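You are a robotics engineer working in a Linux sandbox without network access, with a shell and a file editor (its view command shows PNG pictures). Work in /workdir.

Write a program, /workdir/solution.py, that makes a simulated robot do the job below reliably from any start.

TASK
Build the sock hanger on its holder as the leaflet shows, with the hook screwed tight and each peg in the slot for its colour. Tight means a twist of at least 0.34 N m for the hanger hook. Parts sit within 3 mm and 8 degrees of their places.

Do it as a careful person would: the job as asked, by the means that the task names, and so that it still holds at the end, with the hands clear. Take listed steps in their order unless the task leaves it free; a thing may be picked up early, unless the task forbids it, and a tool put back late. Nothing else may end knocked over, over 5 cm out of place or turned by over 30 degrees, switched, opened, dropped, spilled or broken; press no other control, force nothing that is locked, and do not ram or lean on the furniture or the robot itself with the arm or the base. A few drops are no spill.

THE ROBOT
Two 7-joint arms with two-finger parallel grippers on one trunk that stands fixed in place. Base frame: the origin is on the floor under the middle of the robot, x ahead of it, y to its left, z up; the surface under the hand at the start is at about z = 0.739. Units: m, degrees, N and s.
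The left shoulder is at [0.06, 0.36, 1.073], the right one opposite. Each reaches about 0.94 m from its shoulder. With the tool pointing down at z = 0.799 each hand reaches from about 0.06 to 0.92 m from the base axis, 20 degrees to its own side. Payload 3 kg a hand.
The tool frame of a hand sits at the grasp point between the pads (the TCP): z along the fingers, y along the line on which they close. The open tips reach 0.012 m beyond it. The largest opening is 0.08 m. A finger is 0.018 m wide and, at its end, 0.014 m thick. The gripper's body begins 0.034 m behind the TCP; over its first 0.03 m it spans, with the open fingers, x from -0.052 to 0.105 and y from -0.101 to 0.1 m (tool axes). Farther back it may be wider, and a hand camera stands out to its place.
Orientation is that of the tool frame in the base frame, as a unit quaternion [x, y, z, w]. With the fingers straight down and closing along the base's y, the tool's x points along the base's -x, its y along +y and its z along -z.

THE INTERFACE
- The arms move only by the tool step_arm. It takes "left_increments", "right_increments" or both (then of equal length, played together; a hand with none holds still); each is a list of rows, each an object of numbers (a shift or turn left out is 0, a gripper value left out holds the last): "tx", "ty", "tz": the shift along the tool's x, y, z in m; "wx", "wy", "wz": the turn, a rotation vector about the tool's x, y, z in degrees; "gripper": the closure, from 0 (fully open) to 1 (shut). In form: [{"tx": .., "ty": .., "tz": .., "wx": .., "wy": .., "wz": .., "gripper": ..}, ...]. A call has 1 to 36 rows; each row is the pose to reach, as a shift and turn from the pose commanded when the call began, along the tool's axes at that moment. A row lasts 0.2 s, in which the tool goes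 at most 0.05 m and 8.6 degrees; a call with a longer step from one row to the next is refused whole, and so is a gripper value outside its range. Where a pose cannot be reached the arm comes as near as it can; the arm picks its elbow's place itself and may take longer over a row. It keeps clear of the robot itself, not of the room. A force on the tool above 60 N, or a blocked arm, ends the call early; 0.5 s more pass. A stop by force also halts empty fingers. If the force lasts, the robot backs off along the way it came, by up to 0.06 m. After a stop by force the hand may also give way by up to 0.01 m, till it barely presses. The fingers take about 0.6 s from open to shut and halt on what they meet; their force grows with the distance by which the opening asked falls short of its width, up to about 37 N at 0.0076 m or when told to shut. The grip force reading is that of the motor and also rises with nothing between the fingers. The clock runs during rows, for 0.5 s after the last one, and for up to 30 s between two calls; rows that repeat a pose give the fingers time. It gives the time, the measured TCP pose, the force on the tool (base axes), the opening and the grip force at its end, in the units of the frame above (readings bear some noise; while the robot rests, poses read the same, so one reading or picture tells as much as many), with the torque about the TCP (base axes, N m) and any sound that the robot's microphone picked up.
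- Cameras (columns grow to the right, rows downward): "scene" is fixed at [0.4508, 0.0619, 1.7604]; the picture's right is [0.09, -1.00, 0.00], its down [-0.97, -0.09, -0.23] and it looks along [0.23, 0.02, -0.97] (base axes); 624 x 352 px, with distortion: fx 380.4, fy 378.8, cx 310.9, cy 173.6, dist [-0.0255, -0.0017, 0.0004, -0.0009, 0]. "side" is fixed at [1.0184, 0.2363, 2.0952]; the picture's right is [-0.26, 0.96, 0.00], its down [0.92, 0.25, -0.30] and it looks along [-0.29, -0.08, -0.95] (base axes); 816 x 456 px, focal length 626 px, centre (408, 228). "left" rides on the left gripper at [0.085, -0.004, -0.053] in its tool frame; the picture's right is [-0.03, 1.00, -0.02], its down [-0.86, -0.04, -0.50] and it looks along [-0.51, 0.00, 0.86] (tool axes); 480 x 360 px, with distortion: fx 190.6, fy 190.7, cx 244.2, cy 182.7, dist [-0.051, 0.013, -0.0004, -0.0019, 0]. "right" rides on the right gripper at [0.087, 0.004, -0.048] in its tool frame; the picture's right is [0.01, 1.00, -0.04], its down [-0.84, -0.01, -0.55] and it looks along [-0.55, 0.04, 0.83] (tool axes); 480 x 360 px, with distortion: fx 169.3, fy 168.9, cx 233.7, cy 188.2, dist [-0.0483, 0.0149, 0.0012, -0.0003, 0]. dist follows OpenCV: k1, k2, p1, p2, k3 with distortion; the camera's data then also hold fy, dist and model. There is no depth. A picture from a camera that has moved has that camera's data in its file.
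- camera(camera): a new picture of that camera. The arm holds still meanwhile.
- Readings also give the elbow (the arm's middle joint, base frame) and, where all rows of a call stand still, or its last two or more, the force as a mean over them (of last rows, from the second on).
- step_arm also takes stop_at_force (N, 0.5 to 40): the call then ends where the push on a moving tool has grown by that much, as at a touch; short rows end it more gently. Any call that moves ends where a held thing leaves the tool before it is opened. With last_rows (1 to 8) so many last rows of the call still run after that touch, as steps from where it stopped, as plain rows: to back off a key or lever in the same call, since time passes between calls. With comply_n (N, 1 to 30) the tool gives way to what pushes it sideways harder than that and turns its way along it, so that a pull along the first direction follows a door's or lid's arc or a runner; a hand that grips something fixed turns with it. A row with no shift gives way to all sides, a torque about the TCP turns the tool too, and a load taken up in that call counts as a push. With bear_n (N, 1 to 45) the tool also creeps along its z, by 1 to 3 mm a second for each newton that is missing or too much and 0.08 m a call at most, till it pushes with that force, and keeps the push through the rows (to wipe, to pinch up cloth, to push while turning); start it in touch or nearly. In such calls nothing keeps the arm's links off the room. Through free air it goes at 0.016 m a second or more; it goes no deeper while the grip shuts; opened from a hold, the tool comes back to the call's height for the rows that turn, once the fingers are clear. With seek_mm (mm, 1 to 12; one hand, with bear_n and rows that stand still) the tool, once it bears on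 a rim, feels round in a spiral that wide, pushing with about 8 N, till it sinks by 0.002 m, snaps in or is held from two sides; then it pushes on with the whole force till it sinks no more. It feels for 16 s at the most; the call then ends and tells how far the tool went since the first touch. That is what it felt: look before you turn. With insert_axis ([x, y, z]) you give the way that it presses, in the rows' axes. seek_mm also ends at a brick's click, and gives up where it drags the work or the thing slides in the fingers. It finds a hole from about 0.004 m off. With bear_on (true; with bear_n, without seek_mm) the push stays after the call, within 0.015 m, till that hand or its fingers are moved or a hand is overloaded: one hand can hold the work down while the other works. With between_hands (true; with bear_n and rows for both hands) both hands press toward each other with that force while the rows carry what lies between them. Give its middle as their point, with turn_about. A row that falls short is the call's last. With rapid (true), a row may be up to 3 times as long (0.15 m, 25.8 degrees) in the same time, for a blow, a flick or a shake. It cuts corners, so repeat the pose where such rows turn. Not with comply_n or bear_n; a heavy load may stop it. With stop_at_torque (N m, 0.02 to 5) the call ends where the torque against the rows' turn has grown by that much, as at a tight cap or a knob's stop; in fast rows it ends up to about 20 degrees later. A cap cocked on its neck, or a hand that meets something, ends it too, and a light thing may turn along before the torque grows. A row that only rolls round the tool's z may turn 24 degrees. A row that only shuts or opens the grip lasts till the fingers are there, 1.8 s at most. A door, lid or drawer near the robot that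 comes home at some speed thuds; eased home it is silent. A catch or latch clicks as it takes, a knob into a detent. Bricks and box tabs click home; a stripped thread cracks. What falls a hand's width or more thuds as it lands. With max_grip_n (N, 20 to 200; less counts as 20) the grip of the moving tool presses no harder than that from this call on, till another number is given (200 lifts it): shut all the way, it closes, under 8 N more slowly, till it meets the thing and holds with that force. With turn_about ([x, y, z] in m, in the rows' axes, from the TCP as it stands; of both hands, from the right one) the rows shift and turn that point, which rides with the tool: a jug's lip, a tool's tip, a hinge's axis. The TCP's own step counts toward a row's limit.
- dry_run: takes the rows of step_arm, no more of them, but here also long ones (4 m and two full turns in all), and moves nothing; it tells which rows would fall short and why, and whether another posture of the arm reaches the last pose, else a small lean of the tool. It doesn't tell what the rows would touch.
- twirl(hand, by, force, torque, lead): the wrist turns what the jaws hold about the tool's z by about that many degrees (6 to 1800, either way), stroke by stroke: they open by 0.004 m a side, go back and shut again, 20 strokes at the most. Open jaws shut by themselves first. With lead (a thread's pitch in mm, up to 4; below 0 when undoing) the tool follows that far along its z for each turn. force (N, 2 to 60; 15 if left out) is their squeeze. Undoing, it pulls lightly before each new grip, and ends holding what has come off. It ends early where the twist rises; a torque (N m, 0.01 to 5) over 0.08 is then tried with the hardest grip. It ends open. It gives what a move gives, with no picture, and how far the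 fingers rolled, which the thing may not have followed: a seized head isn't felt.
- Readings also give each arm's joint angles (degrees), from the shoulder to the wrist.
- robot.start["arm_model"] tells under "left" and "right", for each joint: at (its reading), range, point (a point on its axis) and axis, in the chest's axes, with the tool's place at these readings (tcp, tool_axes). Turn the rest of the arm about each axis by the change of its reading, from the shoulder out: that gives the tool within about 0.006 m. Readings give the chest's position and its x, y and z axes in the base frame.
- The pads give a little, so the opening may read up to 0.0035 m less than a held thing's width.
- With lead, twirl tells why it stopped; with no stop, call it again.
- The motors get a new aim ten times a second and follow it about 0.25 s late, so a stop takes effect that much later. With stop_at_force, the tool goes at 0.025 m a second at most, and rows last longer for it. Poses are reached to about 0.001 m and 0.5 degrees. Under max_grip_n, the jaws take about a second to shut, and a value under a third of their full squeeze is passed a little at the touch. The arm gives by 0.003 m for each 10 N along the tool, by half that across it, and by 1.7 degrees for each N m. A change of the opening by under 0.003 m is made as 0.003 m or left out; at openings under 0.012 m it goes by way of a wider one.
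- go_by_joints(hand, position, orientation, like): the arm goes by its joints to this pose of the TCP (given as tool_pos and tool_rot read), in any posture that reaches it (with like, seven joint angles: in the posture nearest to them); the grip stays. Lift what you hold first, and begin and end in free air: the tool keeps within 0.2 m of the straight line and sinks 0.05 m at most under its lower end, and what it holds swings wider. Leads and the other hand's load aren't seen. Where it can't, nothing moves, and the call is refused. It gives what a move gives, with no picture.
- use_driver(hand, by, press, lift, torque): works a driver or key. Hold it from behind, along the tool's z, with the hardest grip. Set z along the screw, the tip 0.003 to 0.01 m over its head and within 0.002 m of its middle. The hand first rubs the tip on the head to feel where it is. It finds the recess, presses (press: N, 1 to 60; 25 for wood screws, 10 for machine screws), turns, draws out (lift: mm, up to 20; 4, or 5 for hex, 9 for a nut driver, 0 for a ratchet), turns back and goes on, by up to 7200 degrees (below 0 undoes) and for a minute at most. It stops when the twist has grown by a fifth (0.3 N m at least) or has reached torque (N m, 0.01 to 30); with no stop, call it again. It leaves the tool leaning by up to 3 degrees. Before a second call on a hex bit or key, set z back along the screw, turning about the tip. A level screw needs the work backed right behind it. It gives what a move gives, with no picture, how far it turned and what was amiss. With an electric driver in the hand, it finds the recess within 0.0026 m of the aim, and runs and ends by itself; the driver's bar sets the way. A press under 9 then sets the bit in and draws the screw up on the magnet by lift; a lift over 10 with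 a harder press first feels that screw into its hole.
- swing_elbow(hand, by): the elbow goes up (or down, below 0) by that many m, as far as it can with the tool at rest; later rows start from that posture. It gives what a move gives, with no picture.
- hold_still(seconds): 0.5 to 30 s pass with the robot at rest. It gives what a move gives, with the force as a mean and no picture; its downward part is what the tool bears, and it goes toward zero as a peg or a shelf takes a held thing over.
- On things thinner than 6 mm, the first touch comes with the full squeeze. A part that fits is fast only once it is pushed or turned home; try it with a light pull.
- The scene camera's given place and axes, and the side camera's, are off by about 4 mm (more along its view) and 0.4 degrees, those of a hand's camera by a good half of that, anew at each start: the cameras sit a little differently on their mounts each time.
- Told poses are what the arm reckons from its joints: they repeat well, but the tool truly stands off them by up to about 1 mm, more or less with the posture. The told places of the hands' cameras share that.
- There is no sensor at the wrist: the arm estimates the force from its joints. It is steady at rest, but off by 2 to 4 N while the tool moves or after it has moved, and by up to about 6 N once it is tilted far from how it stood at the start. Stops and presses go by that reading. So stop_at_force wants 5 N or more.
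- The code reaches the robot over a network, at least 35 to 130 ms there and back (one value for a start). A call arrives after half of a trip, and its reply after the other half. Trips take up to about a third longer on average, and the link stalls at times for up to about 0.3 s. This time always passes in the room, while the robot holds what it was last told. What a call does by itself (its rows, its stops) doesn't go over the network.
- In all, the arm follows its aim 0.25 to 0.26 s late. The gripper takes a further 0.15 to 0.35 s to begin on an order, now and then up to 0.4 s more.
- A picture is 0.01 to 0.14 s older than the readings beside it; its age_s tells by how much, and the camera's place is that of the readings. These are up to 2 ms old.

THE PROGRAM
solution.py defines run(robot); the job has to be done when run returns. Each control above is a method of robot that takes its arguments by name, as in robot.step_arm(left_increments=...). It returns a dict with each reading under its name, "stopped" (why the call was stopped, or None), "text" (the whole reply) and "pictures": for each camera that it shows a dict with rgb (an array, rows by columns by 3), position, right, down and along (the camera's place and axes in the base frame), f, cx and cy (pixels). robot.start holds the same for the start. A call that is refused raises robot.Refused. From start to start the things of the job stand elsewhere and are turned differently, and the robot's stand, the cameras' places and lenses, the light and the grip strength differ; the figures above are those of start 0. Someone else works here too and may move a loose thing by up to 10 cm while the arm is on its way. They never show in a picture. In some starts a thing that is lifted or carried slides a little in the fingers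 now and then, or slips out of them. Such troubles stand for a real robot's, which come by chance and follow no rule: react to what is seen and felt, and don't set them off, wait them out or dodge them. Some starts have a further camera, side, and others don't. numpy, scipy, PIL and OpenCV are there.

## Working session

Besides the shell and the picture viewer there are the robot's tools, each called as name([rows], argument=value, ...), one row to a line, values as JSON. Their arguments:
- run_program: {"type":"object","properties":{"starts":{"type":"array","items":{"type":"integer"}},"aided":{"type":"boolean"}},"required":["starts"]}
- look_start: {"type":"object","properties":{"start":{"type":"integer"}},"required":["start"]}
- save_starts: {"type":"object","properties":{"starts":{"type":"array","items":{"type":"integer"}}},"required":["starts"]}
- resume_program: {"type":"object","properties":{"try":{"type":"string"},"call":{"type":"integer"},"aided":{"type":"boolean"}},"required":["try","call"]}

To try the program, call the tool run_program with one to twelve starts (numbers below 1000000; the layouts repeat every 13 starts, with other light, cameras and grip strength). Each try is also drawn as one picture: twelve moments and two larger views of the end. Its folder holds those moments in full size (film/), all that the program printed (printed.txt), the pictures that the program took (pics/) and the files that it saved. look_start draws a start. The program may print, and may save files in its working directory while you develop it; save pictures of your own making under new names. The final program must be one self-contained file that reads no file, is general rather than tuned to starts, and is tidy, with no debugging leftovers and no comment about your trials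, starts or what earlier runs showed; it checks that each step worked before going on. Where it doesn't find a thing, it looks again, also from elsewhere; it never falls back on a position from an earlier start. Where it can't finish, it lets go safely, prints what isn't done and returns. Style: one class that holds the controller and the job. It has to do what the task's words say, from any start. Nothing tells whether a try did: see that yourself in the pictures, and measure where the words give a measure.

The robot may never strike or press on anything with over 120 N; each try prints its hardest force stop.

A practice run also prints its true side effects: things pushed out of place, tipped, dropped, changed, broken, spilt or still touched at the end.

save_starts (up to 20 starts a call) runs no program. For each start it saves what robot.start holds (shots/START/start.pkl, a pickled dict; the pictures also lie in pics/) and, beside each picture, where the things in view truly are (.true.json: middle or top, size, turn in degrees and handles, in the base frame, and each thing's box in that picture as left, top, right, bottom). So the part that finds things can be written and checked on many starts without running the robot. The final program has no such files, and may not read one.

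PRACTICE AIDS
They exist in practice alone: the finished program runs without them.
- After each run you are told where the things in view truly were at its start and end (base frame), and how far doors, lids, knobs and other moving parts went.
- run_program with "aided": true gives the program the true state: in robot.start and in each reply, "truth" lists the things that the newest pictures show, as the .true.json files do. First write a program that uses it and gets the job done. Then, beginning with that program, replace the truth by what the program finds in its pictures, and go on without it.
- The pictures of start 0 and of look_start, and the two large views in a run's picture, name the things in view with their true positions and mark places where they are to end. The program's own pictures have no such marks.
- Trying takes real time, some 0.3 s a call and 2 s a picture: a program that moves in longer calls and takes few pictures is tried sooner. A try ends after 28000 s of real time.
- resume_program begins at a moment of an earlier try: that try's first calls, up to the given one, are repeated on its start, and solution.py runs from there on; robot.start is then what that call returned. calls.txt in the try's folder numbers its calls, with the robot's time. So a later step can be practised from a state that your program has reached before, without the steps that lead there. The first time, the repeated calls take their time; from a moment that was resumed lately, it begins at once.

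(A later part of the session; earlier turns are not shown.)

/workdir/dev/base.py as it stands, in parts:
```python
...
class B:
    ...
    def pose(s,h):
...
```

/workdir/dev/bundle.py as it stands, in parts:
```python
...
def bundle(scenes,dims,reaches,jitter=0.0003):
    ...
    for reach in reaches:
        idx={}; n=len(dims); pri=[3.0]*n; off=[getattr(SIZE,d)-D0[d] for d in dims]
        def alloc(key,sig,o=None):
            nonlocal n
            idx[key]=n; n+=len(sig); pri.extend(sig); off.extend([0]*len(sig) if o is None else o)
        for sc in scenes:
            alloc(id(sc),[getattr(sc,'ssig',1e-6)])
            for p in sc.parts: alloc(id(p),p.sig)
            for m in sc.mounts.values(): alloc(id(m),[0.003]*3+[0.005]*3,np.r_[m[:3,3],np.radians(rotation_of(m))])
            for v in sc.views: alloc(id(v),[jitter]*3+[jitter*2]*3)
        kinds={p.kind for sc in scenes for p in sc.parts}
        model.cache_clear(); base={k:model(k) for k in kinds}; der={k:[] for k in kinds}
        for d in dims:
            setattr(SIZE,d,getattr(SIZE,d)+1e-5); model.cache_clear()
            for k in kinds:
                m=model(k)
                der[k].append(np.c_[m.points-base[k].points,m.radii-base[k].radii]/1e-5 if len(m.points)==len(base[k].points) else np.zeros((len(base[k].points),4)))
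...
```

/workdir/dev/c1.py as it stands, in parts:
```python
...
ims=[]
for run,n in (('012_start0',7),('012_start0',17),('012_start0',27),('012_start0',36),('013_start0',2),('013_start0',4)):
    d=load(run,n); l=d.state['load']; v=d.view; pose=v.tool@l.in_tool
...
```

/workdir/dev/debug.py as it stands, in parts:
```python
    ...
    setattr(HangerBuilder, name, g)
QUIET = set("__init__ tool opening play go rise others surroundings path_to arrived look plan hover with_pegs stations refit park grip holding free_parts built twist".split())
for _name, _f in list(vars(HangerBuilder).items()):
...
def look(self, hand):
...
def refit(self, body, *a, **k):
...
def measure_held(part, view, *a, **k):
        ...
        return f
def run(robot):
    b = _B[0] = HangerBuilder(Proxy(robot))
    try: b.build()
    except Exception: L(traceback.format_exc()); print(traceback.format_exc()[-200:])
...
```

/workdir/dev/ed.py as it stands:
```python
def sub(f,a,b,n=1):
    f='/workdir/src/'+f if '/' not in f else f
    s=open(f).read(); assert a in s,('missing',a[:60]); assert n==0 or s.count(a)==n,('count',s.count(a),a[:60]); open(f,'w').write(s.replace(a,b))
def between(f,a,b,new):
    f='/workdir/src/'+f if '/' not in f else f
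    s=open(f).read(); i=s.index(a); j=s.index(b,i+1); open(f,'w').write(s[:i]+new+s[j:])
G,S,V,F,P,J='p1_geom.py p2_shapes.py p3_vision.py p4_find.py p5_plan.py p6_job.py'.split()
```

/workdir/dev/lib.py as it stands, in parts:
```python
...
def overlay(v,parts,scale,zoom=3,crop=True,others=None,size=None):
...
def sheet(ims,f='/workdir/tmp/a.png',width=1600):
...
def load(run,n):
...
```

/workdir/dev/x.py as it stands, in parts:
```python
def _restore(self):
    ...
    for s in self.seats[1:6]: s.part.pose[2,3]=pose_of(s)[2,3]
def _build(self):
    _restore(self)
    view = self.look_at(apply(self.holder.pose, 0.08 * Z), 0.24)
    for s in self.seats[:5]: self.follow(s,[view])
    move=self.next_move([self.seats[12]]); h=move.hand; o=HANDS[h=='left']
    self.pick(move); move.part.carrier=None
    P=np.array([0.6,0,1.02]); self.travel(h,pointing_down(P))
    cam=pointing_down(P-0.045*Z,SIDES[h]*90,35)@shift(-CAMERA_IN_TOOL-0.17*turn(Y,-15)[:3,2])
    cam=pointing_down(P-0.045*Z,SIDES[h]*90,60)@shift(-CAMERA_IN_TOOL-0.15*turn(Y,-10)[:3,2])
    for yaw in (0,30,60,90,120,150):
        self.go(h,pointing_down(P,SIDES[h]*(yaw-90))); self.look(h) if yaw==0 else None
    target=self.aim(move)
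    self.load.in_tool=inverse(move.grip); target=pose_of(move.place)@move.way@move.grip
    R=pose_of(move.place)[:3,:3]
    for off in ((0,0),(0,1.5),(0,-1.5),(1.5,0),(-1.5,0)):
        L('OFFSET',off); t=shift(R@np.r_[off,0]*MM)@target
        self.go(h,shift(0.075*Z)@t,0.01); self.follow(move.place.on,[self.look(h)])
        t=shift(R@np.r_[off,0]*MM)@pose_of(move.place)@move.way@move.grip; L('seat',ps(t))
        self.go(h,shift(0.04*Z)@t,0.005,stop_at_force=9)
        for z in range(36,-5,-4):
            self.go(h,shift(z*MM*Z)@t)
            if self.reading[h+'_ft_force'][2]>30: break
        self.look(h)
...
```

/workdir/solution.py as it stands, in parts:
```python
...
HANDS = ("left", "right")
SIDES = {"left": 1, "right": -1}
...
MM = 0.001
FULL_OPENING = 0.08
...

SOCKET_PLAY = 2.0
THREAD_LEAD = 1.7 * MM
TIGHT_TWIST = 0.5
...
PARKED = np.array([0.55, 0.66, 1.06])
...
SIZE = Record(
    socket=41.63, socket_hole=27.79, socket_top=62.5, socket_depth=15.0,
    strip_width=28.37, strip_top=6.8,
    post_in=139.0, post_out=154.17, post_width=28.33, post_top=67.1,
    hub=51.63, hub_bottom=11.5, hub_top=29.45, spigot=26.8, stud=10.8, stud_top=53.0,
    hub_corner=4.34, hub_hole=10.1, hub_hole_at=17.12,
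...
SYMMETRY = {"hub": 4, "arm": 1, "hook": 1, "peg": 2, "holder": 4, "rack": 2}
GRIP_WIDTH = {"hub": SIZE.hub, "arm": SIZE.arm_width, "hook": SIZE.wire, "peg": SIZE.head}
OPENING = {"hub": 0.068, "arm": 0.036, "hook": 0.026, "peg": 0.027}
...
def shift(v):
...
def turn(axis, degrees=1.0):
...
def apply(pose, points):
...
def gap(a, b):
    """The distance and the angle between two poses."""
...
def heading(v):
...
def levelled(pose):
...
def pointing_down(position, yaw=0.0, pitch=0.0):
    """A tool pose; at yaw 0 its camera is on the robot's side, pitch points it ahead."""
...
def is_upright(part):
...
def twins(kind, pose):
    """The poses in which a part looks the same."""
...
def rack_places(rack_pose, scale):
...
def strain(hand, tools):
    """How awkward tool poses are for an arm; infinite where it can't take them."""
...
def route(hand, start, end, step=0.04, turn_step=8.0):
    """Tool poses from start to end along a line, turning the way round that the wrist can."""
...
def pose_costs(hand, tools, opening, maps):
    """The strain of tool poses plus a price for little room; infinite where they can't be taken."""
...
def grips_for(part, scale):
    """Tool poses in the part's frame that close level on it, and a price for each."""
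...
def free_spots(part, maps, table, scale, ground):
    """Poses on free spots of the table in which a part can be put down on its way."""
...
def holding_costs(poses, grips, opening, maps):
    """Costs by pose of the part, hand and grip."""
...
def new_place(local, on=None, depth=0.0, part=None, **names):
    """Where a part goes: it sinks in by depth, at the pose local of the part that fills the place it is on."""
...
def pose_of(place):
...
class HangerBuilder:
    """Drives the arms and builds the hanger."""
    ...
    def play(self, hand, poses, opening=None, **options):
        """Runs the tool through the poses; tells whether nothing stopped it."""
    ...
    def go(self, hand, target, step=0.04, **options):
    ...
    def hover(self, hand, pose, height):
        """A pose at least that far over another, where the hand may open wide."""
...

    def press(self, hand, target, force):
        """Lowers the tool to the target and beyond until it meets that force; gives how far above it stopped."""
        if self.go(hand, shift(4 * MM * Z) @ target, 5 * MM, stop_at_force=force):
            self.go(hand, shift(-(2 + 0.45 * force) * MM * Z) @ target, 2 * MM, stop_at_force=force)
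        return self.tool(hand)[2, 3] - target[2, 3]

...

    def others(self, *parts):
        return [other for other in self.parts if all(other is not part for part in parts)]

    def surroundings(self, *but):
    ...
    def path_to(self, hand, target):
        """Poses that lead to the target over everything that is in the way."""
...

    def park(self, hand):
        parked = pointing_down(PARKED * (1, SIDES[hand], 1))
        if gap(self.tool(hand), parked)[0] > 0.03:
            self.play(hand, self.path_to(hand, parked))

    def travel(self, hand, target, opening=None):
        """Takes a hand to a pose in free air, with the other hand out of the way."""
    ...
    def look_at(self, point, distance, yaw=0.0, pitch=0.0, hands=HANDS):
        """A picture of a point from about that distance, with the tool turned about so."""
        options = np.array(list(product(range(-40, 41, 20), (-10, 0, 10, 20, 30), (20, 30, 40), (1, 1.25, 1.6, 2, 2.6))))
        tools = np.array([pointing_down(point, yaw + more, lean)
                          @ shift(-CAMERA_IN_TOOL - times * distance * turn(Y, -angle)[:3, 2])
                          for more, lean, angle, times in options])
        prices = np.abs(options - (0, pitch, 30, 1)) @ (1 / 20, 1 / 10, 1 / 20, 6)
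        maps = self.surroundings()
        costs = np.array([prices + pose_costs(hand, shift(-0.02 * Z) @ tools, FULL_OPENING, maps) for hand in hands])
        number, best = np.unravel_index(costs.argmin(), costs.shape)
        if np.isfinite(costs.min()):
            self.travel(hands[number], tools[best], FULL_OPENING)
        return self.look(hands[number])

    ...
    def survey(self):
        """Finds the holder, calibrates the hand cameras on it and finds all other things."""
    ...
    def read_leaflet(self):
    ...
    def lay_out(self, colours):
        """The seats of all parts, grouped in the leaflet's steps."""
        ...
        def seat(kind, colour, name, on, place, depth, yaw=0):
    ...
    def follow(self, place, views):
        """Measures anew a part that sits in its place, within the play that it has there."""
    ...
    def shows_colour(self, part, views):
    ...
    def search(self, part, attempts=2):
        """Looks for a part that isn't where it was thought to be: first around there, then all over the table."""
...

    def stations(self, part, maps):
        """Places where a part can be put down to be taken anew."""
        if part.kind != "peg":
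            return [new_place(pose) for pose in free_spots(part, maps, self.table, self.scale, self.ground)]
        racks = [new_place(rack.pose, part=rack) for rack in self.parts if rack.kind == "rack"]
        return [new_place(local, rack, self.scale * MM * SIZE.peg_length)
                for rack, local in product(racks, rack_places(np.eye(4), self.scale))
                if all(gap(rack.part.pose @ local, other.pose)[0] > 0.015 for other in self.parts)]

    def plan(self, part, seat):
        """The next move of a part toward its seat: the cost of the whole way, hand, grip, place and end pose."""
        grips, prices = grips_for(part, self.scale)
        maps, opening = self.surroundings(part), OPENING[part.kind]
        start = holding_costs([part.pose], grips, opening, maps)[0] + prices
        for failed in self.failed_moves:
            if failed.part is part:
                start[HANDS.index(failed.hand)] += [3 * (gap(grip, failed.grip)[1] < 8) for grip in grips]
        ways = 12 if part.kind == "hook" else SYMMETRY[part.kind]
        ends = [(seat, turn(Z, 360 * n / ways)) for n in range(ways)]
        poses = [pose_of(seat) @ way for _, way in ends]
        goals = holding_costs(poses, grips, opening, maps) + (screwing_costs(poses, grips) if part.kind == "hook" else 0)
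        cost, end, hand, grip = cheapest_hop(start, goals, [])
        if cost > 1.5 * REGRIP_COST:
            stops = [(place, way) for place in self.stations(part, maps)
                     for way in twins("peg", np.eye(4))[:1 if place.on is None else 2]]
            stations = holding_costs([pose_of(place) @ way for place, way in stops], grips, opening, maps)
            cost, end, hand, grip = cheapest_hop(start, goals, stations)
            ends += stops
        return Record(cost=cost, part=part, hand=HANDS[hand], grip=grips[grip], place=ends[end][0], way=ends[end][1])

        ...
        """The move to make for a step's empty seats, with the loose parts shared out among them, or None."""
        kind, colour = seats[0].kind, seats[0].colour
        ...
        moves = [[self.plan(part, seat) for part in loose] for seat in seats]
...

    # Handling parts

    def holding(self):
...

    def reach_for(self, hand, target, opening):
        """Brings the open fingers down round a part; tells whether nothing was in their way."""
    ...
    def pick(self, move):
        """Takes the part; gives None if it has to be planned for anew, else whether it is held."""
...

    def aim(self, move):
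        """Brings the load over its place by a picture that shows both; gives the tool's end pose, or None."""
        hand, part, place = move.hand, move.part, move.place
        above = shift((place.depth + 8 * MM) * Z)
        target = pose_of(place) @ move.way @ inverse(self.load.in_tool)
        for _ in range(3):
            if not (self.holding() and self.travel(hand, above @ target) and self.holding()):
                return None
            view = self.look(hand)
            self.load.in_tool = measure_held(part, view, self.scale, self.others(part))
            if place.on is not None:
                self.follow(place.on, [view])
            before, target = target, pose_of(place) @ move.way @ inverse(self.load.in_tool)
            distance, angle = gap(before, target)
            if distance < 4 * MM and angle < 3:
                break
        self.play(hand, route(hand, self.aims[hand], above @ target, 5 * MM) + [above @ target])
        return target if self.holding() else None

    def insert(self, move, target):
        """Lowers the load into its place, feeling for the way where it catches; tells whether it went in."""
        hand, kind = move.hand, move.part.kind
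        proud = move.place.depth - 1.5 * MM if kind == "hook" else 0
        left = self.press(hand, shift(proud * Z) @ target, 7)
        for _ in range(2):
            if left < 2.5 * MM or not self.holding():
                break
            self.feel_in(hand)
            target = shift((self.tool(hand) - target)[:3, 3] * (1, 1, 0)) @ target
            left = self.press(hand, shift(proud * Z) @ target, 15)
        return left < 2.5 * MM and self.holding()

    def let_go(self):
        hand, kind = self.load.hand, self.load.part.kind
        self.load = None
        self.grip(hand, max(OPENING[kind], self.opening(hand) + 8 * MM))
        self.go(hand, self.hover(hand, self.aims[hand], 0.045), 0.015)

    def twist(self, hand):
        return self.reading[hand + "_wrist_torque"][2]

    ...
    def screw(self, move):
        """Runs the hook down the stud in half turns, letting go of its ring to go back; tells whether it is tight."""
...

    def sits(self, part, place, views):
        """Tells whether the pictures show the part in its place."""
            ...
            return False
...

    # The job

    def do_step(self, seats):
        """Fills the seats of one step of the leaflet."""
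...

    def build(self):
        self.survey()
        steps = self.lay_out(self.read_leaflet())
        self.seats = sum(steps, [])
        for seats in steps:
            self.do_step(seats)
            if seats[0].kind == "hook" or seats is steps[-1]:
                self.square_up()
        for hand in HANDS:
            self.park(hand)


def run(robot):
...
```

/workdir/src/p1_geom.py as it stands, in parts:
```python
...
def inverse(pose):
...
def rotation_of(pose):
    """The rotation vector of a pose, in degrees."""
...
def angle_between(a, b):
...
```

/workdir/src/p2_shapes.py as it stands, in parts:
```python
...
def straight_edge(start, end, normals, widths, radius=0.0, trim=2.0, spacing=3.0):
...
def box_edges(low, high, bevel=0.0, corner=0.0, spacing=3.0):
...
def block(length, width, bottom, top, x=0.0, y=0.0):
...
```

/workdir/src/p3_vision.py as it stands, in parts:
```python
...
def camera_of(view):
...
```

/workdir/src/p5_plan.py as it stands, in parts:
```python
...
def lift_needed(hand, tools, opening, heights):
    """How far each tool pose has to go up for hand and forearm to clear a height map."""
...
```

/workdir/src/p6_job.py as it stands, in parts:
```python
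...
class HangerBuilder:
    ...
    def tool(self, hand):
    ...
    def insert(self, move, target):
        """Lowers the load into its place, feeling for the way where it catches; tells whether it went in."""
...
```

View /workdir/tmp/a.png

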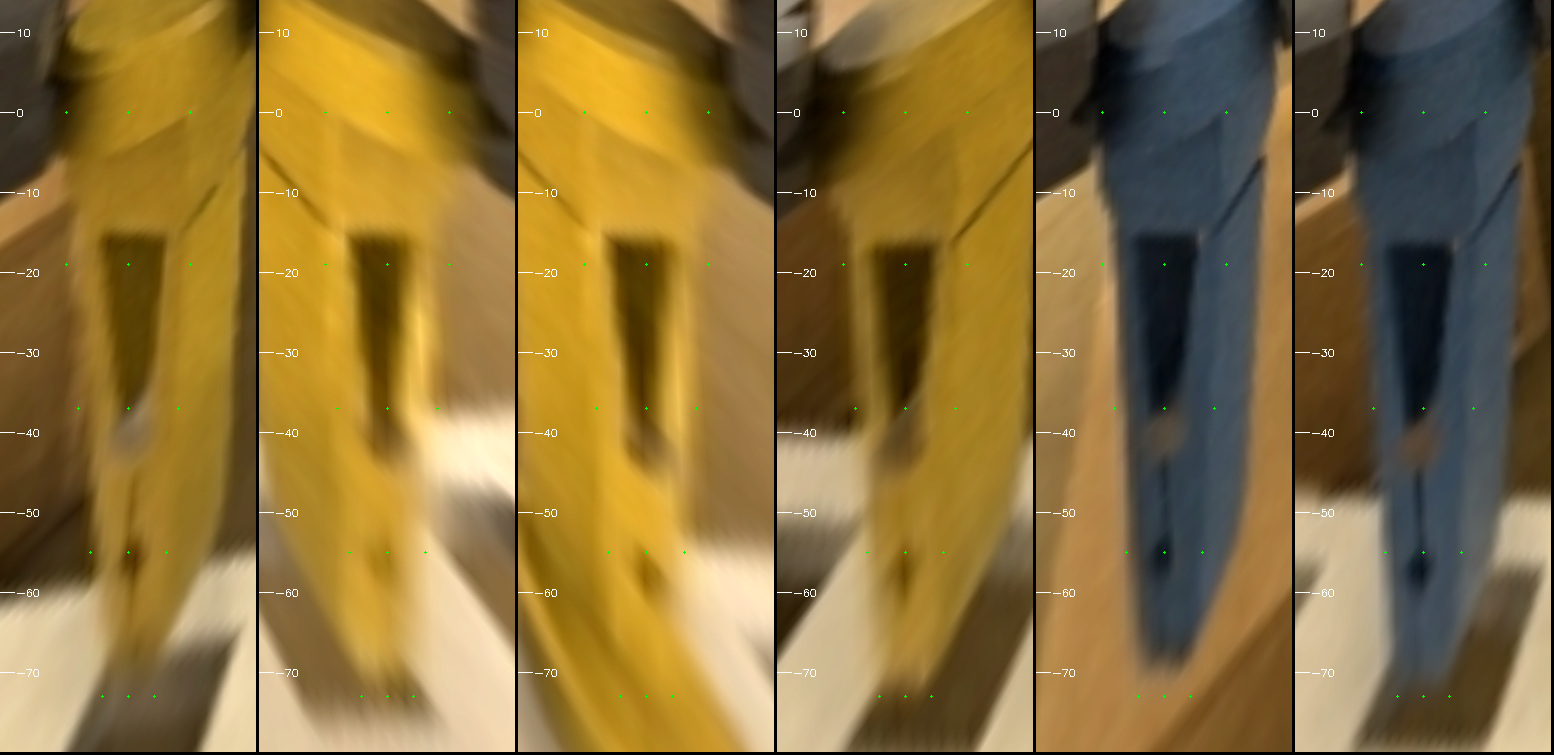

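```bash
cd /workdir; cat > tmp/e.py <<'E'
import sys; sys.path.insert(0,'/workdir/dev')
from ed import *
between(G,"    head=18.75, head_height","    flange=50.8",'''    head=18.75, head_height=10.9, neck=10.0, neck_width=15.2, neck_thickness=9.6,
    legs=15.5, legs_width=12.8, legs_thickness=8.3, jaws=56.0, jaws_width=9.5, peg_length=73.0, peg_tip=6.0,
''')
between(S,"    for a, b in product((-0.5, 0.5), repeat=2):","    return edges, boxes, [(s.head",'''    profile = np.array([(s.neck_width, s.neck_thickness, 0), (s.neck_width, s.neck_thickness, s.neck),
                        (s.legs_width, s.legs_thickness, s.legs), (s.jaws_width, s.legs_thickness, s.jaws),
                        (s.peg_tip, s.legs_thickness, s.peg_length)])
    for a, b in product((-1, 1), repeat=2):
        corners = profile * (a / 2, b / 2, -1)
        for start, end in zip(corners, corners[1:]):
            edges += straight_edge(start, end, (a * X, b * Y), (0, 0), trim=1.0)
    boxes = [block(width, thickness, -depth, 0) for width, thickness, depth in profile[1:]]
    edges += [row for row in box_edges(*boxes[-1], spacing=2.0) if row[2] < 1 - s.peg_length]
''')
E
python tmp/e.py; cat > dev/m4.py <<'E'
from bundle import *
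sc=Record(views=[],parts=[],mounts={})
for i,(run,n) in enumerate((('012_start0',7),('012_start0',17),('012_start0',27),('012_start0',36),('013_start0',2),('013_start0',3))):
    d=load(run,n); l=d.state['load']; v=d.view; sc.scale=d.scale
    v.told=camera_of(v); v.mount=sc.mounts.setdefault(v.hand,np.eye(4))
    sc.views.append(v); sc.parts.append(Record(kind='peg',pose=v.tool@l.in_tool,sig=[3e-4,3e-4,3e-4,0.002,0.002,0.02],views=[i]))
import bundle as B, inspect
src=inspect.getsource(B.bundle).replace('[0.003]*3+[0.005]*3','[0.0002]*3+[0.0005]*3'); exec(src)
p0=[p.pose.copy() for p in sc.parts]
bundle([sc],'head head_height neck_width neck_thickness legs_width legs_thickness jaws_width peg_length peg_tip'.split(),(3,3,2,2,2,2),0.0001)
for p,q in zip(sc.parts,p0): print((inverse(q)@p.pose)[:3,3]*1000,rotation_of(inverse(q)@p.pose))
sheet([overlay(v,[p],sc.scale,5) for v,p in zip(sc.views,sc.parts)])
E
rm -f tmp/a.png; python dev/m4.py
```

```text
median abs 0.1324974149465561
head=20.01, head_height=9.93, neck_width=15.24(+-0.9), neck_thickness=9.63(+-0.9), legs_width=13.33(+-0.3), legs_thickness=8.43(+-0.2), jaws_width=8.94(+-0.4), peg_length=71.87(+-0.4), peg_tip=6.23(+-0.3)
scale 0.98351841071874 {'left': (array([ 0.0199, -0.1044, -0.0134]), array([ 0.0065, -0.0003, -0.0007])), 'right': (array([-0.007 , -0.0169,  0.0523]), array([-0.0003,  0.0006,  0.0006]))} jit [0.0014 0.0024 0.0043 0.003  0.0016 0.0015]
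[-0.1025  0.4507  0.5022] [0.0964 0.0468 1.8522]
[ 0.0691 -0.2549  1.1517] [-0.0833  0.1948 -0.3843]
[-0.0669 -0.182   0.6041] [0.1174 0.0745 0.4475]
[-0.2572  0.0976  0.2921] [-0.1329 -0.1409  0.5632]
[-0.7744 -0.8828  0.1011] [-0.1934  0.2004  0.5543]
[-0.4339 -0.1834  0.3879] [-0.0508  0.08   -0.2172]
```

View /workdir/tmp/a.png

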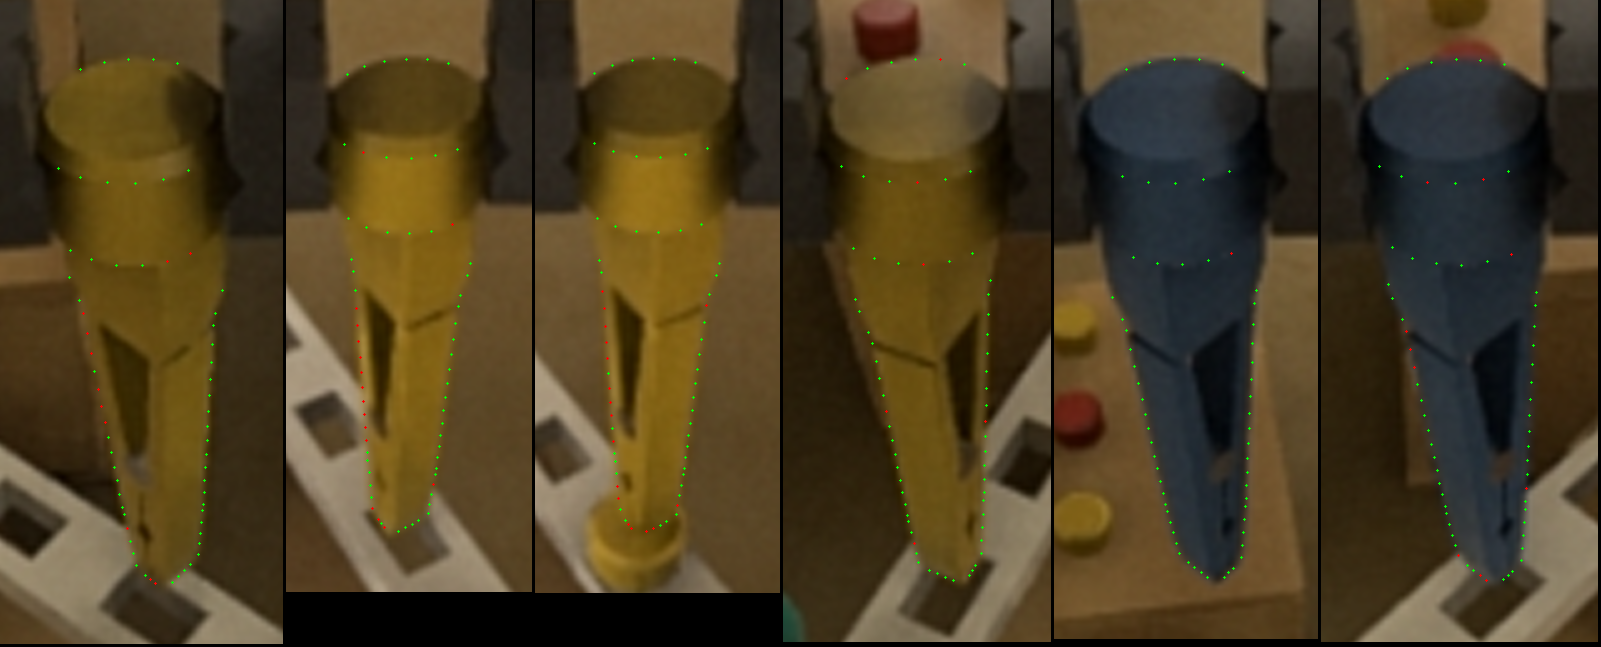

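```bash
cd /workdir; cat > tmp/e.py <<'E'
import sys; sys.path.insert(0,'/workdir/dev')
from ed import *
between(G,"    head=18.75, head_height","    flange=50.8",'''    head=19.3, head_height=10.6, neck=10.0, neck_width=15.2, neck_thickness=9.6,
    legs=15.5, legs_width=13.3, legs_thickness=8.4, jaws=56.0, jaws_width=9.0, peg_length=72.0, peg_tip=6.2,
''')
sub(G,'"peg": SIZE.head}','"peg": SIZE.head - 1}')
sub(G,'''SOCKET_PLAY = 2.0
''','''GIVE_PER_NEWTON = 0.45 * MM
PUSH_FIT_LENGTH = 27 * MM
SOCKET_PLAY = 2.3
''')
between(J,'    def press(self','    def others(self','''    def press(self, hand, target, friction):
        """Lowers the tool against up to that much friction until it bottoms; gives its height over the target."""
        if self.go(hand, shift(4 * MM * Z) @ target, 5 * MM, stop_at_force=friction):
            self.go(hand, shift(-(5 + friction / 4) * MM * Z) @ target, 2 * MM, stop_at_force=6 + friction / 6)
        self.relax(hand)
        return self.tool(hand)[2, 3] - target[2, 3]

    def relax(self, hand):
        """Takes the push off a tool that bears on something, and leaves it where it is."""
        push, here = self.reading[hand + "_ft_force"][2], self.tool(hand)
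        if push > 5:
            self.aims[hand] = shift(-GIVE_PER_NEWTON * (push - 2) * Z) @ here
            self.go(hand, here)

    def feel_in(self, hand):
        """Feels round for the hole on whose rim the load bears."""
        down = -self.aims[hand][2, :3]
        self.play(hand, [self.aims[hand]] * 3, bear_n=10, seek_mm=4, insert_axis=down.tolist())
        self.relax(hand)

''')
sub(J,'''    def park(self, hand):
        parked = pointing_down(PARKED * (1, SIDES[hand], 1))
        if gap(self.tool(hand), parked)[0] > 0.03:
            self.play(hand, self.path_to(hand, parked))
''','''    def is_parked(self, hand):
        return np.linalg.norm(self.tool(hand)[:3, 3] - PARKED * (1, SIDES[hand], 1)) < 0.03

    def park(self, hand):
        if not self.is_parked(hand):
            self.play(hand, self.path_to(hand, pointing_down(PARKED * (1, SIDES[hand], 1))))
''')
sub(J,'''        costs = np.array([prices + pose_costs(hand, shift(-0.02 * Z) @ tools, FULL_OPENING, maps) for hand in hands])
''','''        costs = np.array([prices + pose_costs(hand, shift(-0.02 * Z) @ tools, FULL_OPENING, maps)
                          + 2 * self.is_parked(hand) for hand in hands])
''')
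between(J,'    def stations(self','    def plan(self','''    def stations(self, part, maps):
        """Places where a part can be put down to be taken anew, each with a way round for it."""
        if part.kind != "peg":
            return [(new_place(pose), np.eye(4)) for pose in free_spots(part, maps, self.table, self.scale, self.ground)]
        places = [new_place(local, new_place(rack.pose, part=rack), self.scale * MM * SIZE.peg_length)
                  for rack in self.parts if rack.kind == "rack" for local in rack_places(np.eye(4), self.scale)]
        return [(place, way) for place, way in product(places, twins("peg", np.eye(4)))
                if all(gap(pose_of(place), other.pose)[0] > 0.015 for other in self.parts)]

''')
between(J,"            stops = [(place, way) for place in self.stations","            stations = holding_costs","            stops = self.stations(part, maps)\n")
sub(J,'''    # Handling parts
''','''    def way_out(self):
        """A move that puts the load down to be taken anew, or None."""
        hand, part, grip = self.load.hand, self.load.part, inverse(self.load.in_tool)
        maps = self.surroundings(part)
        stops = self.stations(part, maps)
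        tools = np.reshape([shift(3 * MM * Z) @ pose_of(place) @ way @ grip for place, way in stops], (-1, 4, 4))
        costs = pose_costs(hand, tools, OPENING[part.kind], maps)
        if not np.isfinite(costs).any():
            return None
        place, way = stops[costs.argmin()]
        return Record(cost=costs.min(), part=part, hand=hand, grip=grip, place=place, way=way)

    # Handling parts
''')
between(J,"    def aim(self","    def let_go(self",'''    def aim(self, move):
        """Brings the load over its place by a picture that shows both; gives the tool's end pose, or None."""
        hand, part, place = move.hand, move.part, move.place
        above = shift((place.depth + 8 * MM) * Z)
        target = pose_of(place) @ move.way @ inverse(self.load.in_tool)
        for _ in range(3):
            if not (self.holding() and self.travel(hand, above @ target) and self.holding()):
                return None
            view = self.look(hand)
            self.load.in_tool = measure_held(part, view, self.scale, self.others(part))
            if place.on is not None:
                self.follow(place.on, [view])
            before, target = target, pose_of(place) @ move.way @ inverse(self.load.in_tool)
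            distance, angle = gap(before, target)
            if distance < 4 * MM and angle < 3:
                break
            nearly_in = shift((3 * MM + place.depth / 6) * Z) @ target
            if np.isinf(pose_costs(hand, nearly_in[None], OPENING[part.kind], self.surroundings(part))[0]):
                return None
        self.play(hand, route(hand, self.aims[hand], above @ target, 5 * MM) + [above @ target])
        return target if self.holding() else None

    def insert(self, move, target):
        """Lowers the load into its place, feeling for the way where it catches; tells whether it went in."""
        hand, place = move.hand, move.place
        if move.part.kind == "peg":
            # Once in the push fit, a peg can't be drawn back without lifting the hanger.
            self.go(hand, shift(PUSH_FIT_LENGTH * Z) @ target, 5 * MM, stop_at_force=7)
            entered = self.tool(hand)[2, 3] - target[2, 3] < PUSH_FIT_LENGTH + 0.01
            if entered and self.holding():
                self.press(hand, target, 30 if place.on.part.kind == "arm" else 7)
            return entered
        if move.part.kind == "hook" and place.on is not None:
            target = shift((place.depth - MM) * Z) @ target
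        left = self.press(hand, target, 7)
        if left > 2.5 * MM and place.on is not None and self.holding():
            self.feel_in(hand)
            left = self.press(hand, shift((self.tool(hand) - target)[:3, 3] * (1, 1, 0)) @ target, 15)
        return left < 2.5 * MM and self.holding()

    def deliver(self, move):
        """Puts the load in its place, aiming anew each time that it misses; tells whether it is in."""
        for _ in range(3):
            target = self.aim(move)
            if target is None:
                return False
            if self.insert(move, target):
                return True
            self.go(move.hand, shift((move.place.depth + 8 * MM) * Z) @ self.aims[move.hand], 0.012)
        return False

''')
between(J,"    def sits(self","    # The job",'''    def height_in_place(self, part, place, view):
        """How far over its place a picture shows the part, or None if it isn't there."""
        self.follow(place.on, [view])
        wanted = pose_of(place)
        if part.kind == "hook":
            wanted = shift(wanted[:3, 3]) @ turn(Z, heading(part.pose[:3, 0]))
        guesses = [shift(z * MM * Z) @ wanted for z in range(0, 30 if part.kind == "peg" else 1, 4)]
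        freedom = (2, 2, 2, 0.3, 0.3, 3) if part.kind == "arm" else (0.2, 0.2, 2, 0, 0, 3 * (part.kind != "peg"))
        if not (self.refit([part], [view], freedom, guesses) and self.shows_colour(part, [view]) and is_upright(part)):
            return None
        return part.pose[2, 3] - wanted[2, 3]

    def push_home(self, peg, place):
        """Presses a peg down with the tips of the shut fingers."""
        top = apply(pose_of(place), self.scale * MM * SIZE.head_height * Z)
        tools = np.array([pointing_down(top, yaw, pitch) @ shift(-12 * MM * Z)
                          for yaw, pitch in product(range(0, 360, 10), (0, -15, 15))])
        maps = self.surroundings(peg)
        costs = np.array([pose_costs(hand, tools, 0.0, maps) + self.is_parked(hand) for hand in HANDS])
        number, best = np.unravel_index(costs.argmin(), costs.shape)
        hand, target = HANDS[number], tools[best]
        if np.isfinite(costs.min()) and self.travel(hand, self.hover(hand, target, 0.045), 0.0):
            self.press(hand, target, 40)
            self.go(hand, self.hover(hand, target, 0.045), 0.015)

    def sits(self, part, place, view):
        """Tells whether the part is in its place, looking again if in doubt; a peg that stands proud is pushed home."""
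        for yaw in (0, 60, -60, None):
            height = self.height_in_place(part, place, view)
            if height is not None and abs(height) < (1.8 if part.kind == "peg" else 2.5) * MM:
                part.pose = levelled(shift(-height * Z) @ part.pose)
                return True
            if yaw is None:
                return False
            if height is not None and height > 0 and place.on.part.kind == "arm":
                self.push_home(part, place)
            view = self.look_at(pose_of(place)[:3, 3], 0.16, yaw)

    def carry_out(self, move):
        """Takes a part to its place, and sees that it is there or else where it went."""
        hand, part = move.hand, move.part
        picked = self.pick(move)
        if not picked:
            self.failed_moves += [move] if picked is False else []
            return
        part.carrier = None
        done = self.deliver(move)
        if not done and self.holding():
            self.failed_moves.append(move)
            move = self.way_out() or move
            done = self.deliver(move)
        place = move.place
        if done and part.kind == "hook" and place.on is not None:
            done = self.screw(move)
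        self.let_go()
        if done and place.on is None:
            part.pose = pose_of(place)
        elif done and self.sits(part, place, self.look(hand)):
            place.part = part
            part.carrier = place.on.part if part.kind == "peg" else None
        else:
            self.search(part)

    def square_up(self):
        """Lines the hub and the arms up with the holder; they all have some play. Tells whether they are square."""
        hub, *arms = self.seats[:5]
        for attempt in range(9):
            view = self.look_at(apply(self.holder.pose, 0.08 * Z), 0.22, 0, -10)
            for place in (hub.on, hub, *arms):
                self.follow(place, [view])
            turns = np.array([heading((inverse(pose_of(hub) @ arm.local) @ arm.part.pose)[:3, 0]) for arm in arms])
            hub_turn = heading((inverse(pose_of(hub)) @ hub.part.pose)[:3, 0])
            errors = np.maximum(np.abs(turns), np.abs(turns - hub_turn))
            if errors.max() < 0.9 + 0.08 * attempt or attempt == 8:
                return np.abs(turns).max() < 2.5
            self.swing(arms[(errors + np.abs(turns - hub_turn)).argmax()])

    def swing(self, seat):
        """Leads an arm between loose fingers to both of the hub's stops and back, which centres it in the hub."""
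        centre, (grips, _) = pose_of(seat.on), grips_for(seat.part, self.scale)
        poses = [centre @ turn(Z, angle) @ seat.local for angle in (SOCKET_PLAY, -SOCKET_PLAY, 0.3)]
        costs = holding_costs([seat.part.pose] + poses, grips, OPENING["arm"], self.surroundings(seat.part)).max(0)
        costs += [[self.is_parked(hand)] for hand in HANDS] - grips[:, 0, 3] / 0.02
        number, best = np.unravel_index(costs.argmin(), costs.shape)
        hand, target = HANDS[number], seat.part.pose @ grips[best]
        if np.isfinite(costs.min()) and self.travel(hand, self.hover(hand, target, 0.05), OPENING["arm"]):
            if self.reach_for(hand, target, OPENING["arm"]):
                self.grip(hand, self.scale * MM * (SIZE.arm_width + 1.5))
                for pose in poses:
                    self.go(hand, pose @ grips[best], 3 * MM, stop_at_force=10)
                self.grip(hand, OPENING["arm"])
            self.go(hand, self.hover(hand, self.aims[hand], 0.05), 0.02)

''')
between(J,"    def build(self","def run(robot",'''    def build(self):
        self.survey()
        steps = self.lay_out(self.read_leaflet())
        self.seats = sum(steps, [])
        for seats in steps:
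            self.do_step(seats)
        self.square_up()
        for hand in HANDS:
            self.park(hand)


''')
sub('/workdir/dev/debug.py','free_parts built twist','free_parts built twist is_parked relax follow shows_colour')
E
python tmp/e.py; python - <<'E'
s=open('/workdir/dev/x.py').read()
s=s[:s.index('def _build')]+'''def _build(self):
    _restore(self)
    view = self.look_at(apply(self.holder.pose, 0.08 * Z), 0.24)
    for s in self.seats[:5]: self.follow(s,[view])
    for i in (6,10,14): self.do_step(self.seats[i:i+4])
    self.square_up()
    hook=self.seats[5].part; h='left'
    g=[hook.pose@turn(Z,a)@pointing_down(0.0711*Z,0) for a in (0,180)]; t=min(g,key=lambda t:strain(h,t))
    self.travel(h,shift(0.05*Z)@t,0.04); self.reach_for(h,t,0.03); self.grip(h,0)
    for k in range(8):
        self.play(h,[self.aims[h]@turn(Z,1)])
        if self.twist(h)>0.5: break
    self.grip(h,0.03); self.go(h,shift(0.05*Z)@t); self.look(h)
    for hand in HANDS: self.park(hand)
HangerBuilder.build=_build
'''
open('/workdir/dev/x.py','w').write(s)
E
cat src/p*.py dev/debug.py dev/x.py > solution.py; python -c "import solution"
```

```text
(no output)
```

resume_program(try="011_start0", call=229, aided=true)

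```text
start 0: the program ran to its end; ended at 644 s after 109 calls; force stops 0; side effects: none; picture: runs/014_start0/film.png
truly, at the start (base frame, m): hanger hub middle [0.749, 0.234, 0.765], turned -135.0 degrees; hanger arm middle [0.534, 0.34, 0.75], turned -63.0 degrees; hanger arm middle [0.687, 0.351, 0.75], turned -71.0 degrees; hanger arm middle [0.811, 0.422, 0.75], turned -56.0 degrees; hanger arm middle [0.625, 0.178, 0.75], turned 76.0 degrees; hanger peg middle [0.604, -0.134, 0.786], turned 95.0 degrees; hanger peg middle [0.652, -0.173, 0.786], turned 95.0 degrees; hanger peg middle [0.814, -0.14, 0.786], turned 97.0 degrees; hanger peg middle [0.645, -0.087, 0.786], turned -86.0 degrees; hanger peg middle [0.853, -0.091, 0.786], turned 97.0 degrees; hanger peg middle [0.6, -0.091, 0.786], turned 95.0 degrees; hanger peg middle [0.803, -0.054, 0.786], turned 97.0 degrees; hanger peg middle [0.859, -0.134, 0.786], turned 97.0 degrees; hanger peg middle [0.649, -0.13, 0.786], turned 95.0 degrees; hanger peg middle [0.848, -0.049, 0.786], turned -79.0 degrees; hanger peg middle [0.608, -0.177, 0.786], turned 92.0 degrees
truly, at the end (base frame, m): hanger hub middle [0.704, 0.1, 0.815], turned -132.0 degrees; hanger arm middle [0.649, 0.042, 0.817], turned -134.0 degrees; hanger arm middle [0.644, 0.154, 0.817], turned 138.0 degrees; hanger arm middle [0.767, 0.05, 0.817], turned -38.0 degrees; hanger arm middle [0.756, 0.162, 0.817], turned 51.0 degrees; hanger peg middle [0.742, 0.145, 0.798], turned -129.0 degrees; hanger peg middle [0.661, 0.139, 0.798], turned 138.0 degrees; hanger peg middle [0.664, 0.058, 0.798], turned -134.0 degrees; hanger peg middle [0.749, 0.064, 0.798], turned -39.0 degrees; hanger peg middle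 [0.853, -0.091, 0.786], turned 97.0 degrees; hanger peg middle [0.762, 0.169, 0.798], turned 52.0 degrees; hanger peg middle [0.642, 0.035, 0.798], turned 47.0 degrees; hanger peg middle [0.858, -0.134, 0.786], turned 97.0 degrees; hanger peg middle [0.648, -0.13, 0.786], turned 95.0 degrees; hanger peg middle [0.847, -0.049, 0.786], turned -80.0 degrees; hanger peg middle [0.607, -0.177, 0.786], turned 93.0 degrees
^^^^^^^
  File "solution.py", line 1717, in do_step
    raise RuntimeError(f"no {seats[0].colour} {seats[0].kind} could be brought to its seat")
RuntimeError: no blue peg could be brought to its seat
```

```bash
cd /workdir; dev/lg 014_start0 "^do_step" 2000 | grep "next_move\|held\|refit peg\|=press\|=sits\|=height\|False\|swing\|Error" | cut -c1-135 | head -100
```

```text
 =next_move move[4.7 right peg/yellow(811.7 -139.4 815.7|y96.9 t0.0) grip(0.0 0.0 13.2|y150.0 t180.0) end(663.0 58.4 827.7|y-134.2 t0.0
 held peg 0.87 n60 /1 d [-0.3 -0.3 -1.1] [-0.1 0.4 0. ] (662.8 58.6 905.9|y-134.1 t0.5) TRUE d[ 0.5 -0.6 0.3] y-134.0 t0
 =press -6.315e-05 
 refit peg 0.78 n56 /8 d [-0.3 -0.2 0.1] [-0.2 0.2 -0. ] (664.0 58.4 827.7|y-134.2 t0.0) TRUE d[ 0. -0.4 0.5] y-134.0 t1
 =height_in_place 6.548e-05 
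 =sits True 
 =next_move move[3.9 right peg/yellow(651.7 -172.7 815.7|y95.1 t0.0) grip(0.0 0.0 13.2|y150.0 t180.0) end(660.1 138.7 827.7|y138.0 t0.0
 held peg 0.90 n62 /1 d [-0. 0.2 -0.9] [ 0.1 0. -0. ] (660.9 138.6 906.2|y137.8 t0.1) TRUE d[0.1 0.4 1. ] y138.0 t0
 =press -0.0004634 
 refit peg 0.88 n64 /8 d [-0.3 -1. 0.3] [-0. -0.1 0.8] (660.3 137.7 827.5|y138.6 t0.0) TRUE d[0.7 1.3 0.7] y138.0 t0
 =height_in_place -0.0001302 
 =sits True 
 =next_move move[2.2 left peg/yellow(603.1 -134.6 815.7|y95.0 t0.0) grip(0.0 0.0 13.2|y30.0 t180.0) end(740.0 144.1 827.7|y-128.9 t0.0)
 held peg 0.79 n52 /1 d [ 0.6 0.5 -0.1] [ 0.1 -0. 0. ] (741.1 144.9 906.1|y-128.8 t0.0) TRUE d[-0.1 0.1 1.1] y-129.0 t0
 =press -0.0005982 
 refit peg 0.81 n58 /8 d [-0.9 -0.5 0.5] [ -0.3 0.1 -180. ] (740.7 144.3 827.6|y51.3 t0.0) TRUE d[0.3 0.7 0.6] y-129.0 t0
 =height_in_place -8.945e-05 
 =sits True 
 =next_move move[2.7 left peg/yellow(643.2 -87.6 815.7|y94.9 t0.0) grip(0.0 0.0 13.2|y-45.0 t180.0) end(747.2 63.6 827.7|y141.5 t0.0) f
 held peg 0.88 n59 /1 d [-0.1 -0.4 0.4] [-0.5 -0.1 -0. ] (747.0 64.1 907.5|y141.6 t0.5) TRUE d[ 0.9 -0.9 -0.3] y-39.0 t0
 =press 0.001882 
 refit peg 0.75 n57 /8 d [-0.1 -0.1 -0.9] [ 0.4 0.4 179.9] (748.0 64.1 828.6|y-38.1 t0.0) TRUE d[ 1. -0.1 -0.4] y-39.0 t1
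 =height_in_place 0.0009765 
 =sits True 
 =next_move move[4.7 right peg/blue(802.4 -54.9 815.7|y97.1 t0.0) grip(0.0 0.0 13.2|y180.0 t180.0) end(641.8 35.4 827.7|y45.8 t0.0) fin
 held peg 0.96 n66 /1 d [ 0. -0.3 -0.1] [ 0.2 -0.2 0. ] (641.2 35.5 906.7|y45.9 t0.3) TRUE d[0.7 0.4 0.5] y46.0 t0
 =press -0.0002507 
 refit peg 0.75 n52 /8 d [-0.9 -0.2 0.2] [ -0.2 0.3 179.7] (640.8 35.0 827.6|y-134.0 t0.0) TRUE d[ 1.2 -0. 0.6] y47.0 t1
 =height_in_place -1.471e-05 
 =sits True 
 =next_move move[0.0 left peg/blue(599.2 -90.7 815.7|y95.1 t0.0) grip(0.0 0.0 13.2|y-0.0 t180.0) end(760.4 169.1 827.7|y51.3 t0.0) fina
 held peg 0.83 n59 /1 d [-0.4 -0.5 -0.8] [ 0. -0. -0.] (759.9 168.7 904.4|y51.3 t0.2) TRUE d[1. 0.4 0.8] y52.0 t0
 =press -0.0002437 
 refit peg 0.77 n50 /8 d [-0. 0.6 -0.2] [ 0.1 -0. -0.3] (761.1 169.6 827.2|y50.9 t0.0) TRUE d[ 0.9 -0.6 1. ] y52.0 t0
 =height_in_place -0.0004472 
 =sits True 
 raise RuntimeError(f"no {seats[0].colour} {seats[0].kind} could be brought to its seat")
RuntimeError: no blue peg could be brought to its seat
```

```bash
cd /workdir; cat >> dev/lib.py <<'E'
def builder(run,n=-1):
    if n<0: n+=len(glob.glob(f'/workdir/runs/{run}/v*.pkl'))
    d=load(run,n); b=HangerBuilder.__new__(HangerBuilder); b.__dict__.update(d.state); b.view=d.view; b.truth=d.truth; return b
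def ps(p): return "(%.1f %.1f %.1f|y%.1f t%.1f)" % (*(p[:3, 3] * 1000), heading(p[:3, 0]), angle_between(p[:3, 2], Z))
E
cat > dev/c1.py <<'E'
from lib import *
b=builder('014_start0')
for p in b.parts:
    if p.kind=='peg': print(p.colour,ps(p.pose),p.carrier and p.carrier.kind)
print([(s.name,s.part is not None) for s in b.seats[10:14]])
E
python dev/c1.py; tail -22 runs/014_start0/log.txt | head -8 | cut -c1-150
```

```text
blue (857.1 -134.6 815.7|y97.0 t0.0) rack
yellow (663.1 57.9 827.7|y-134.0 t0.0) arm
blue (851.9 -91.8 815.7|y97.0 t0.0) rack
red (807.2 -97.4 815.7|y97.0 t0.0) rack
red (846.6 -49.1 815.7|y97.0 t0.0) rack
blue (640.8 35.0 827.7|y-134.0 t0.0) arm
yellow (660.3 137.7 827.7|y138.6 t0.0) arm
red (605.6 -177.1 815.7|y95.0 t0.0) rack
red (646.8 -130.4 815.7|y95.0 t0.0) rack
yellow (741.0 144.9 827.7|y51.2 t0.0) arm
yellow (748.0 64.1 827.7|y-38.1 t0.0) arm
blue (761.1 168.9 827.4|y51.2 t0.1) None
[('blue peg of arm 1', False), ('blue peg of arm 2', False), ('blue peg of arm 3', True), ('blue peg of arm 4', False)]
    PIC 18 left
    sits peg/blue(761.1 168.9 827.4|y51.2 t0.1) blue peg of arm 1 view18
      height_in_place peg/blue(761.1 168.9 827.4|y51.2 t0.1) blue peg of arm 1 view18
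        refit arm 0.79 n143 /8 d [ 0.5 -0.1 -0. ] [-0.  -0.  -0.3] (755.3 162.2 805.5|y50.9 t0.0) TRUE d[ 0.7 -0.2  0.4] y51.0 t0
        refit peg 0.77 n50 /8 d [-0.   0.6 -0.2] [ 0.1 -0.  -0.3] (761.1 169.6 827.2|y50.9 t0.0) TRUE d[ 0.9 -0.6  1. ] y52.0 t0
      =height_in_place -0.0004472 
    =sits True 
  next_move [blue peg of arm 2,blue peg of arm 4]
```

```bash
cd /workdir; cat > dev/c1.py <<'E'
from lib import *
b=builder('014_start0')
p=[p for p in b.parts if p.kind=='peg'][0]
grips,pr=grips_for(p,b.scale); maps=b.surroundings(p)
T=p.pose@grips
st=np.maximum(strain('right',T),strain('right',shift(0.08*Z)@T)); ln=lift_needed('right',T,OPENING['peg'],maps[0])
print(np.round(st.reshape(24,9)[::2],1)); print(np.round(1000*ln.reshape(24,9)[::2],1))
print(b.table,b.scale)
E
python dev/c1.py
```

```text
[[inf inf inf inf inf inf inf inf inf]
 [5.8 5.6 inf inf inf inf inf inf inf]
 [3.  2.3 2.4 4.7 inf inf inf inf inf]
 [3.5 2.6 1.9 4.1 inf inf inf inf inf]
 [inf inf inf inf inf inf inf inf inf]
 [inf inf inf inf inf inf inf inf inf]
 [inf inf inf inf inf inf inf inf inf]
 [inf inf inf inf inf inf inf 6.3 6.6]
 [inf inf inf inf inf 4.6 2.4 2.4 3.2]
 [inf inf inf inf inf 3.5 1.3 2.  2.9]
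 [inf inf inf inf inf 3.8 1.3 2.  2.7]
 [inf inf inf inf inf inf 3.4 2.2 2.7]]
[[10.5  7.4  4.5  1.4 -1.7  1.4  4.5  7.4 10.1]
 [12.1  7.4  4.5  1.4 -1.7  1.4  4.5  7.4 10.1]
 [12.1  7.4  4.5  1.4 -1.7  1.4  4.5  7.4 10.1]
 [10.1  7.4  4.5  1.4 -1.7  1.4  4.5  7.4 10.1]
 [10.1  7.4  4.5  1.4 -1.7  1.4  4.5  7.4 10.1]
 [10.1  7.4  4.5  1.4 -1.7  1.4  4.5  7.4 20.9]
 [10.1  7.4  4.5  1.4 -1.7  1.4  4.5 23.3 44.5]
 [10.1  7.4  4.5  1.4 -1.7  1.4  4.5 23.3 44.5]
 [10.1  7.4  4.5  1.4 -1.7  1.4  4.5  9.5 26.8]
 [10.1  7.4  4.5  1.4 -1.7  1.4  4.5  7.4 10.1]
 [10.1  7.4  4.5  1.4 -1.7  1.4  4.5  7.4 10.1]
 [10.1  7.4  4.5  1.4 -1.7  1.4  4.5  7.4 10.1]]
0.7384484878802124 0.9835184107810924
```

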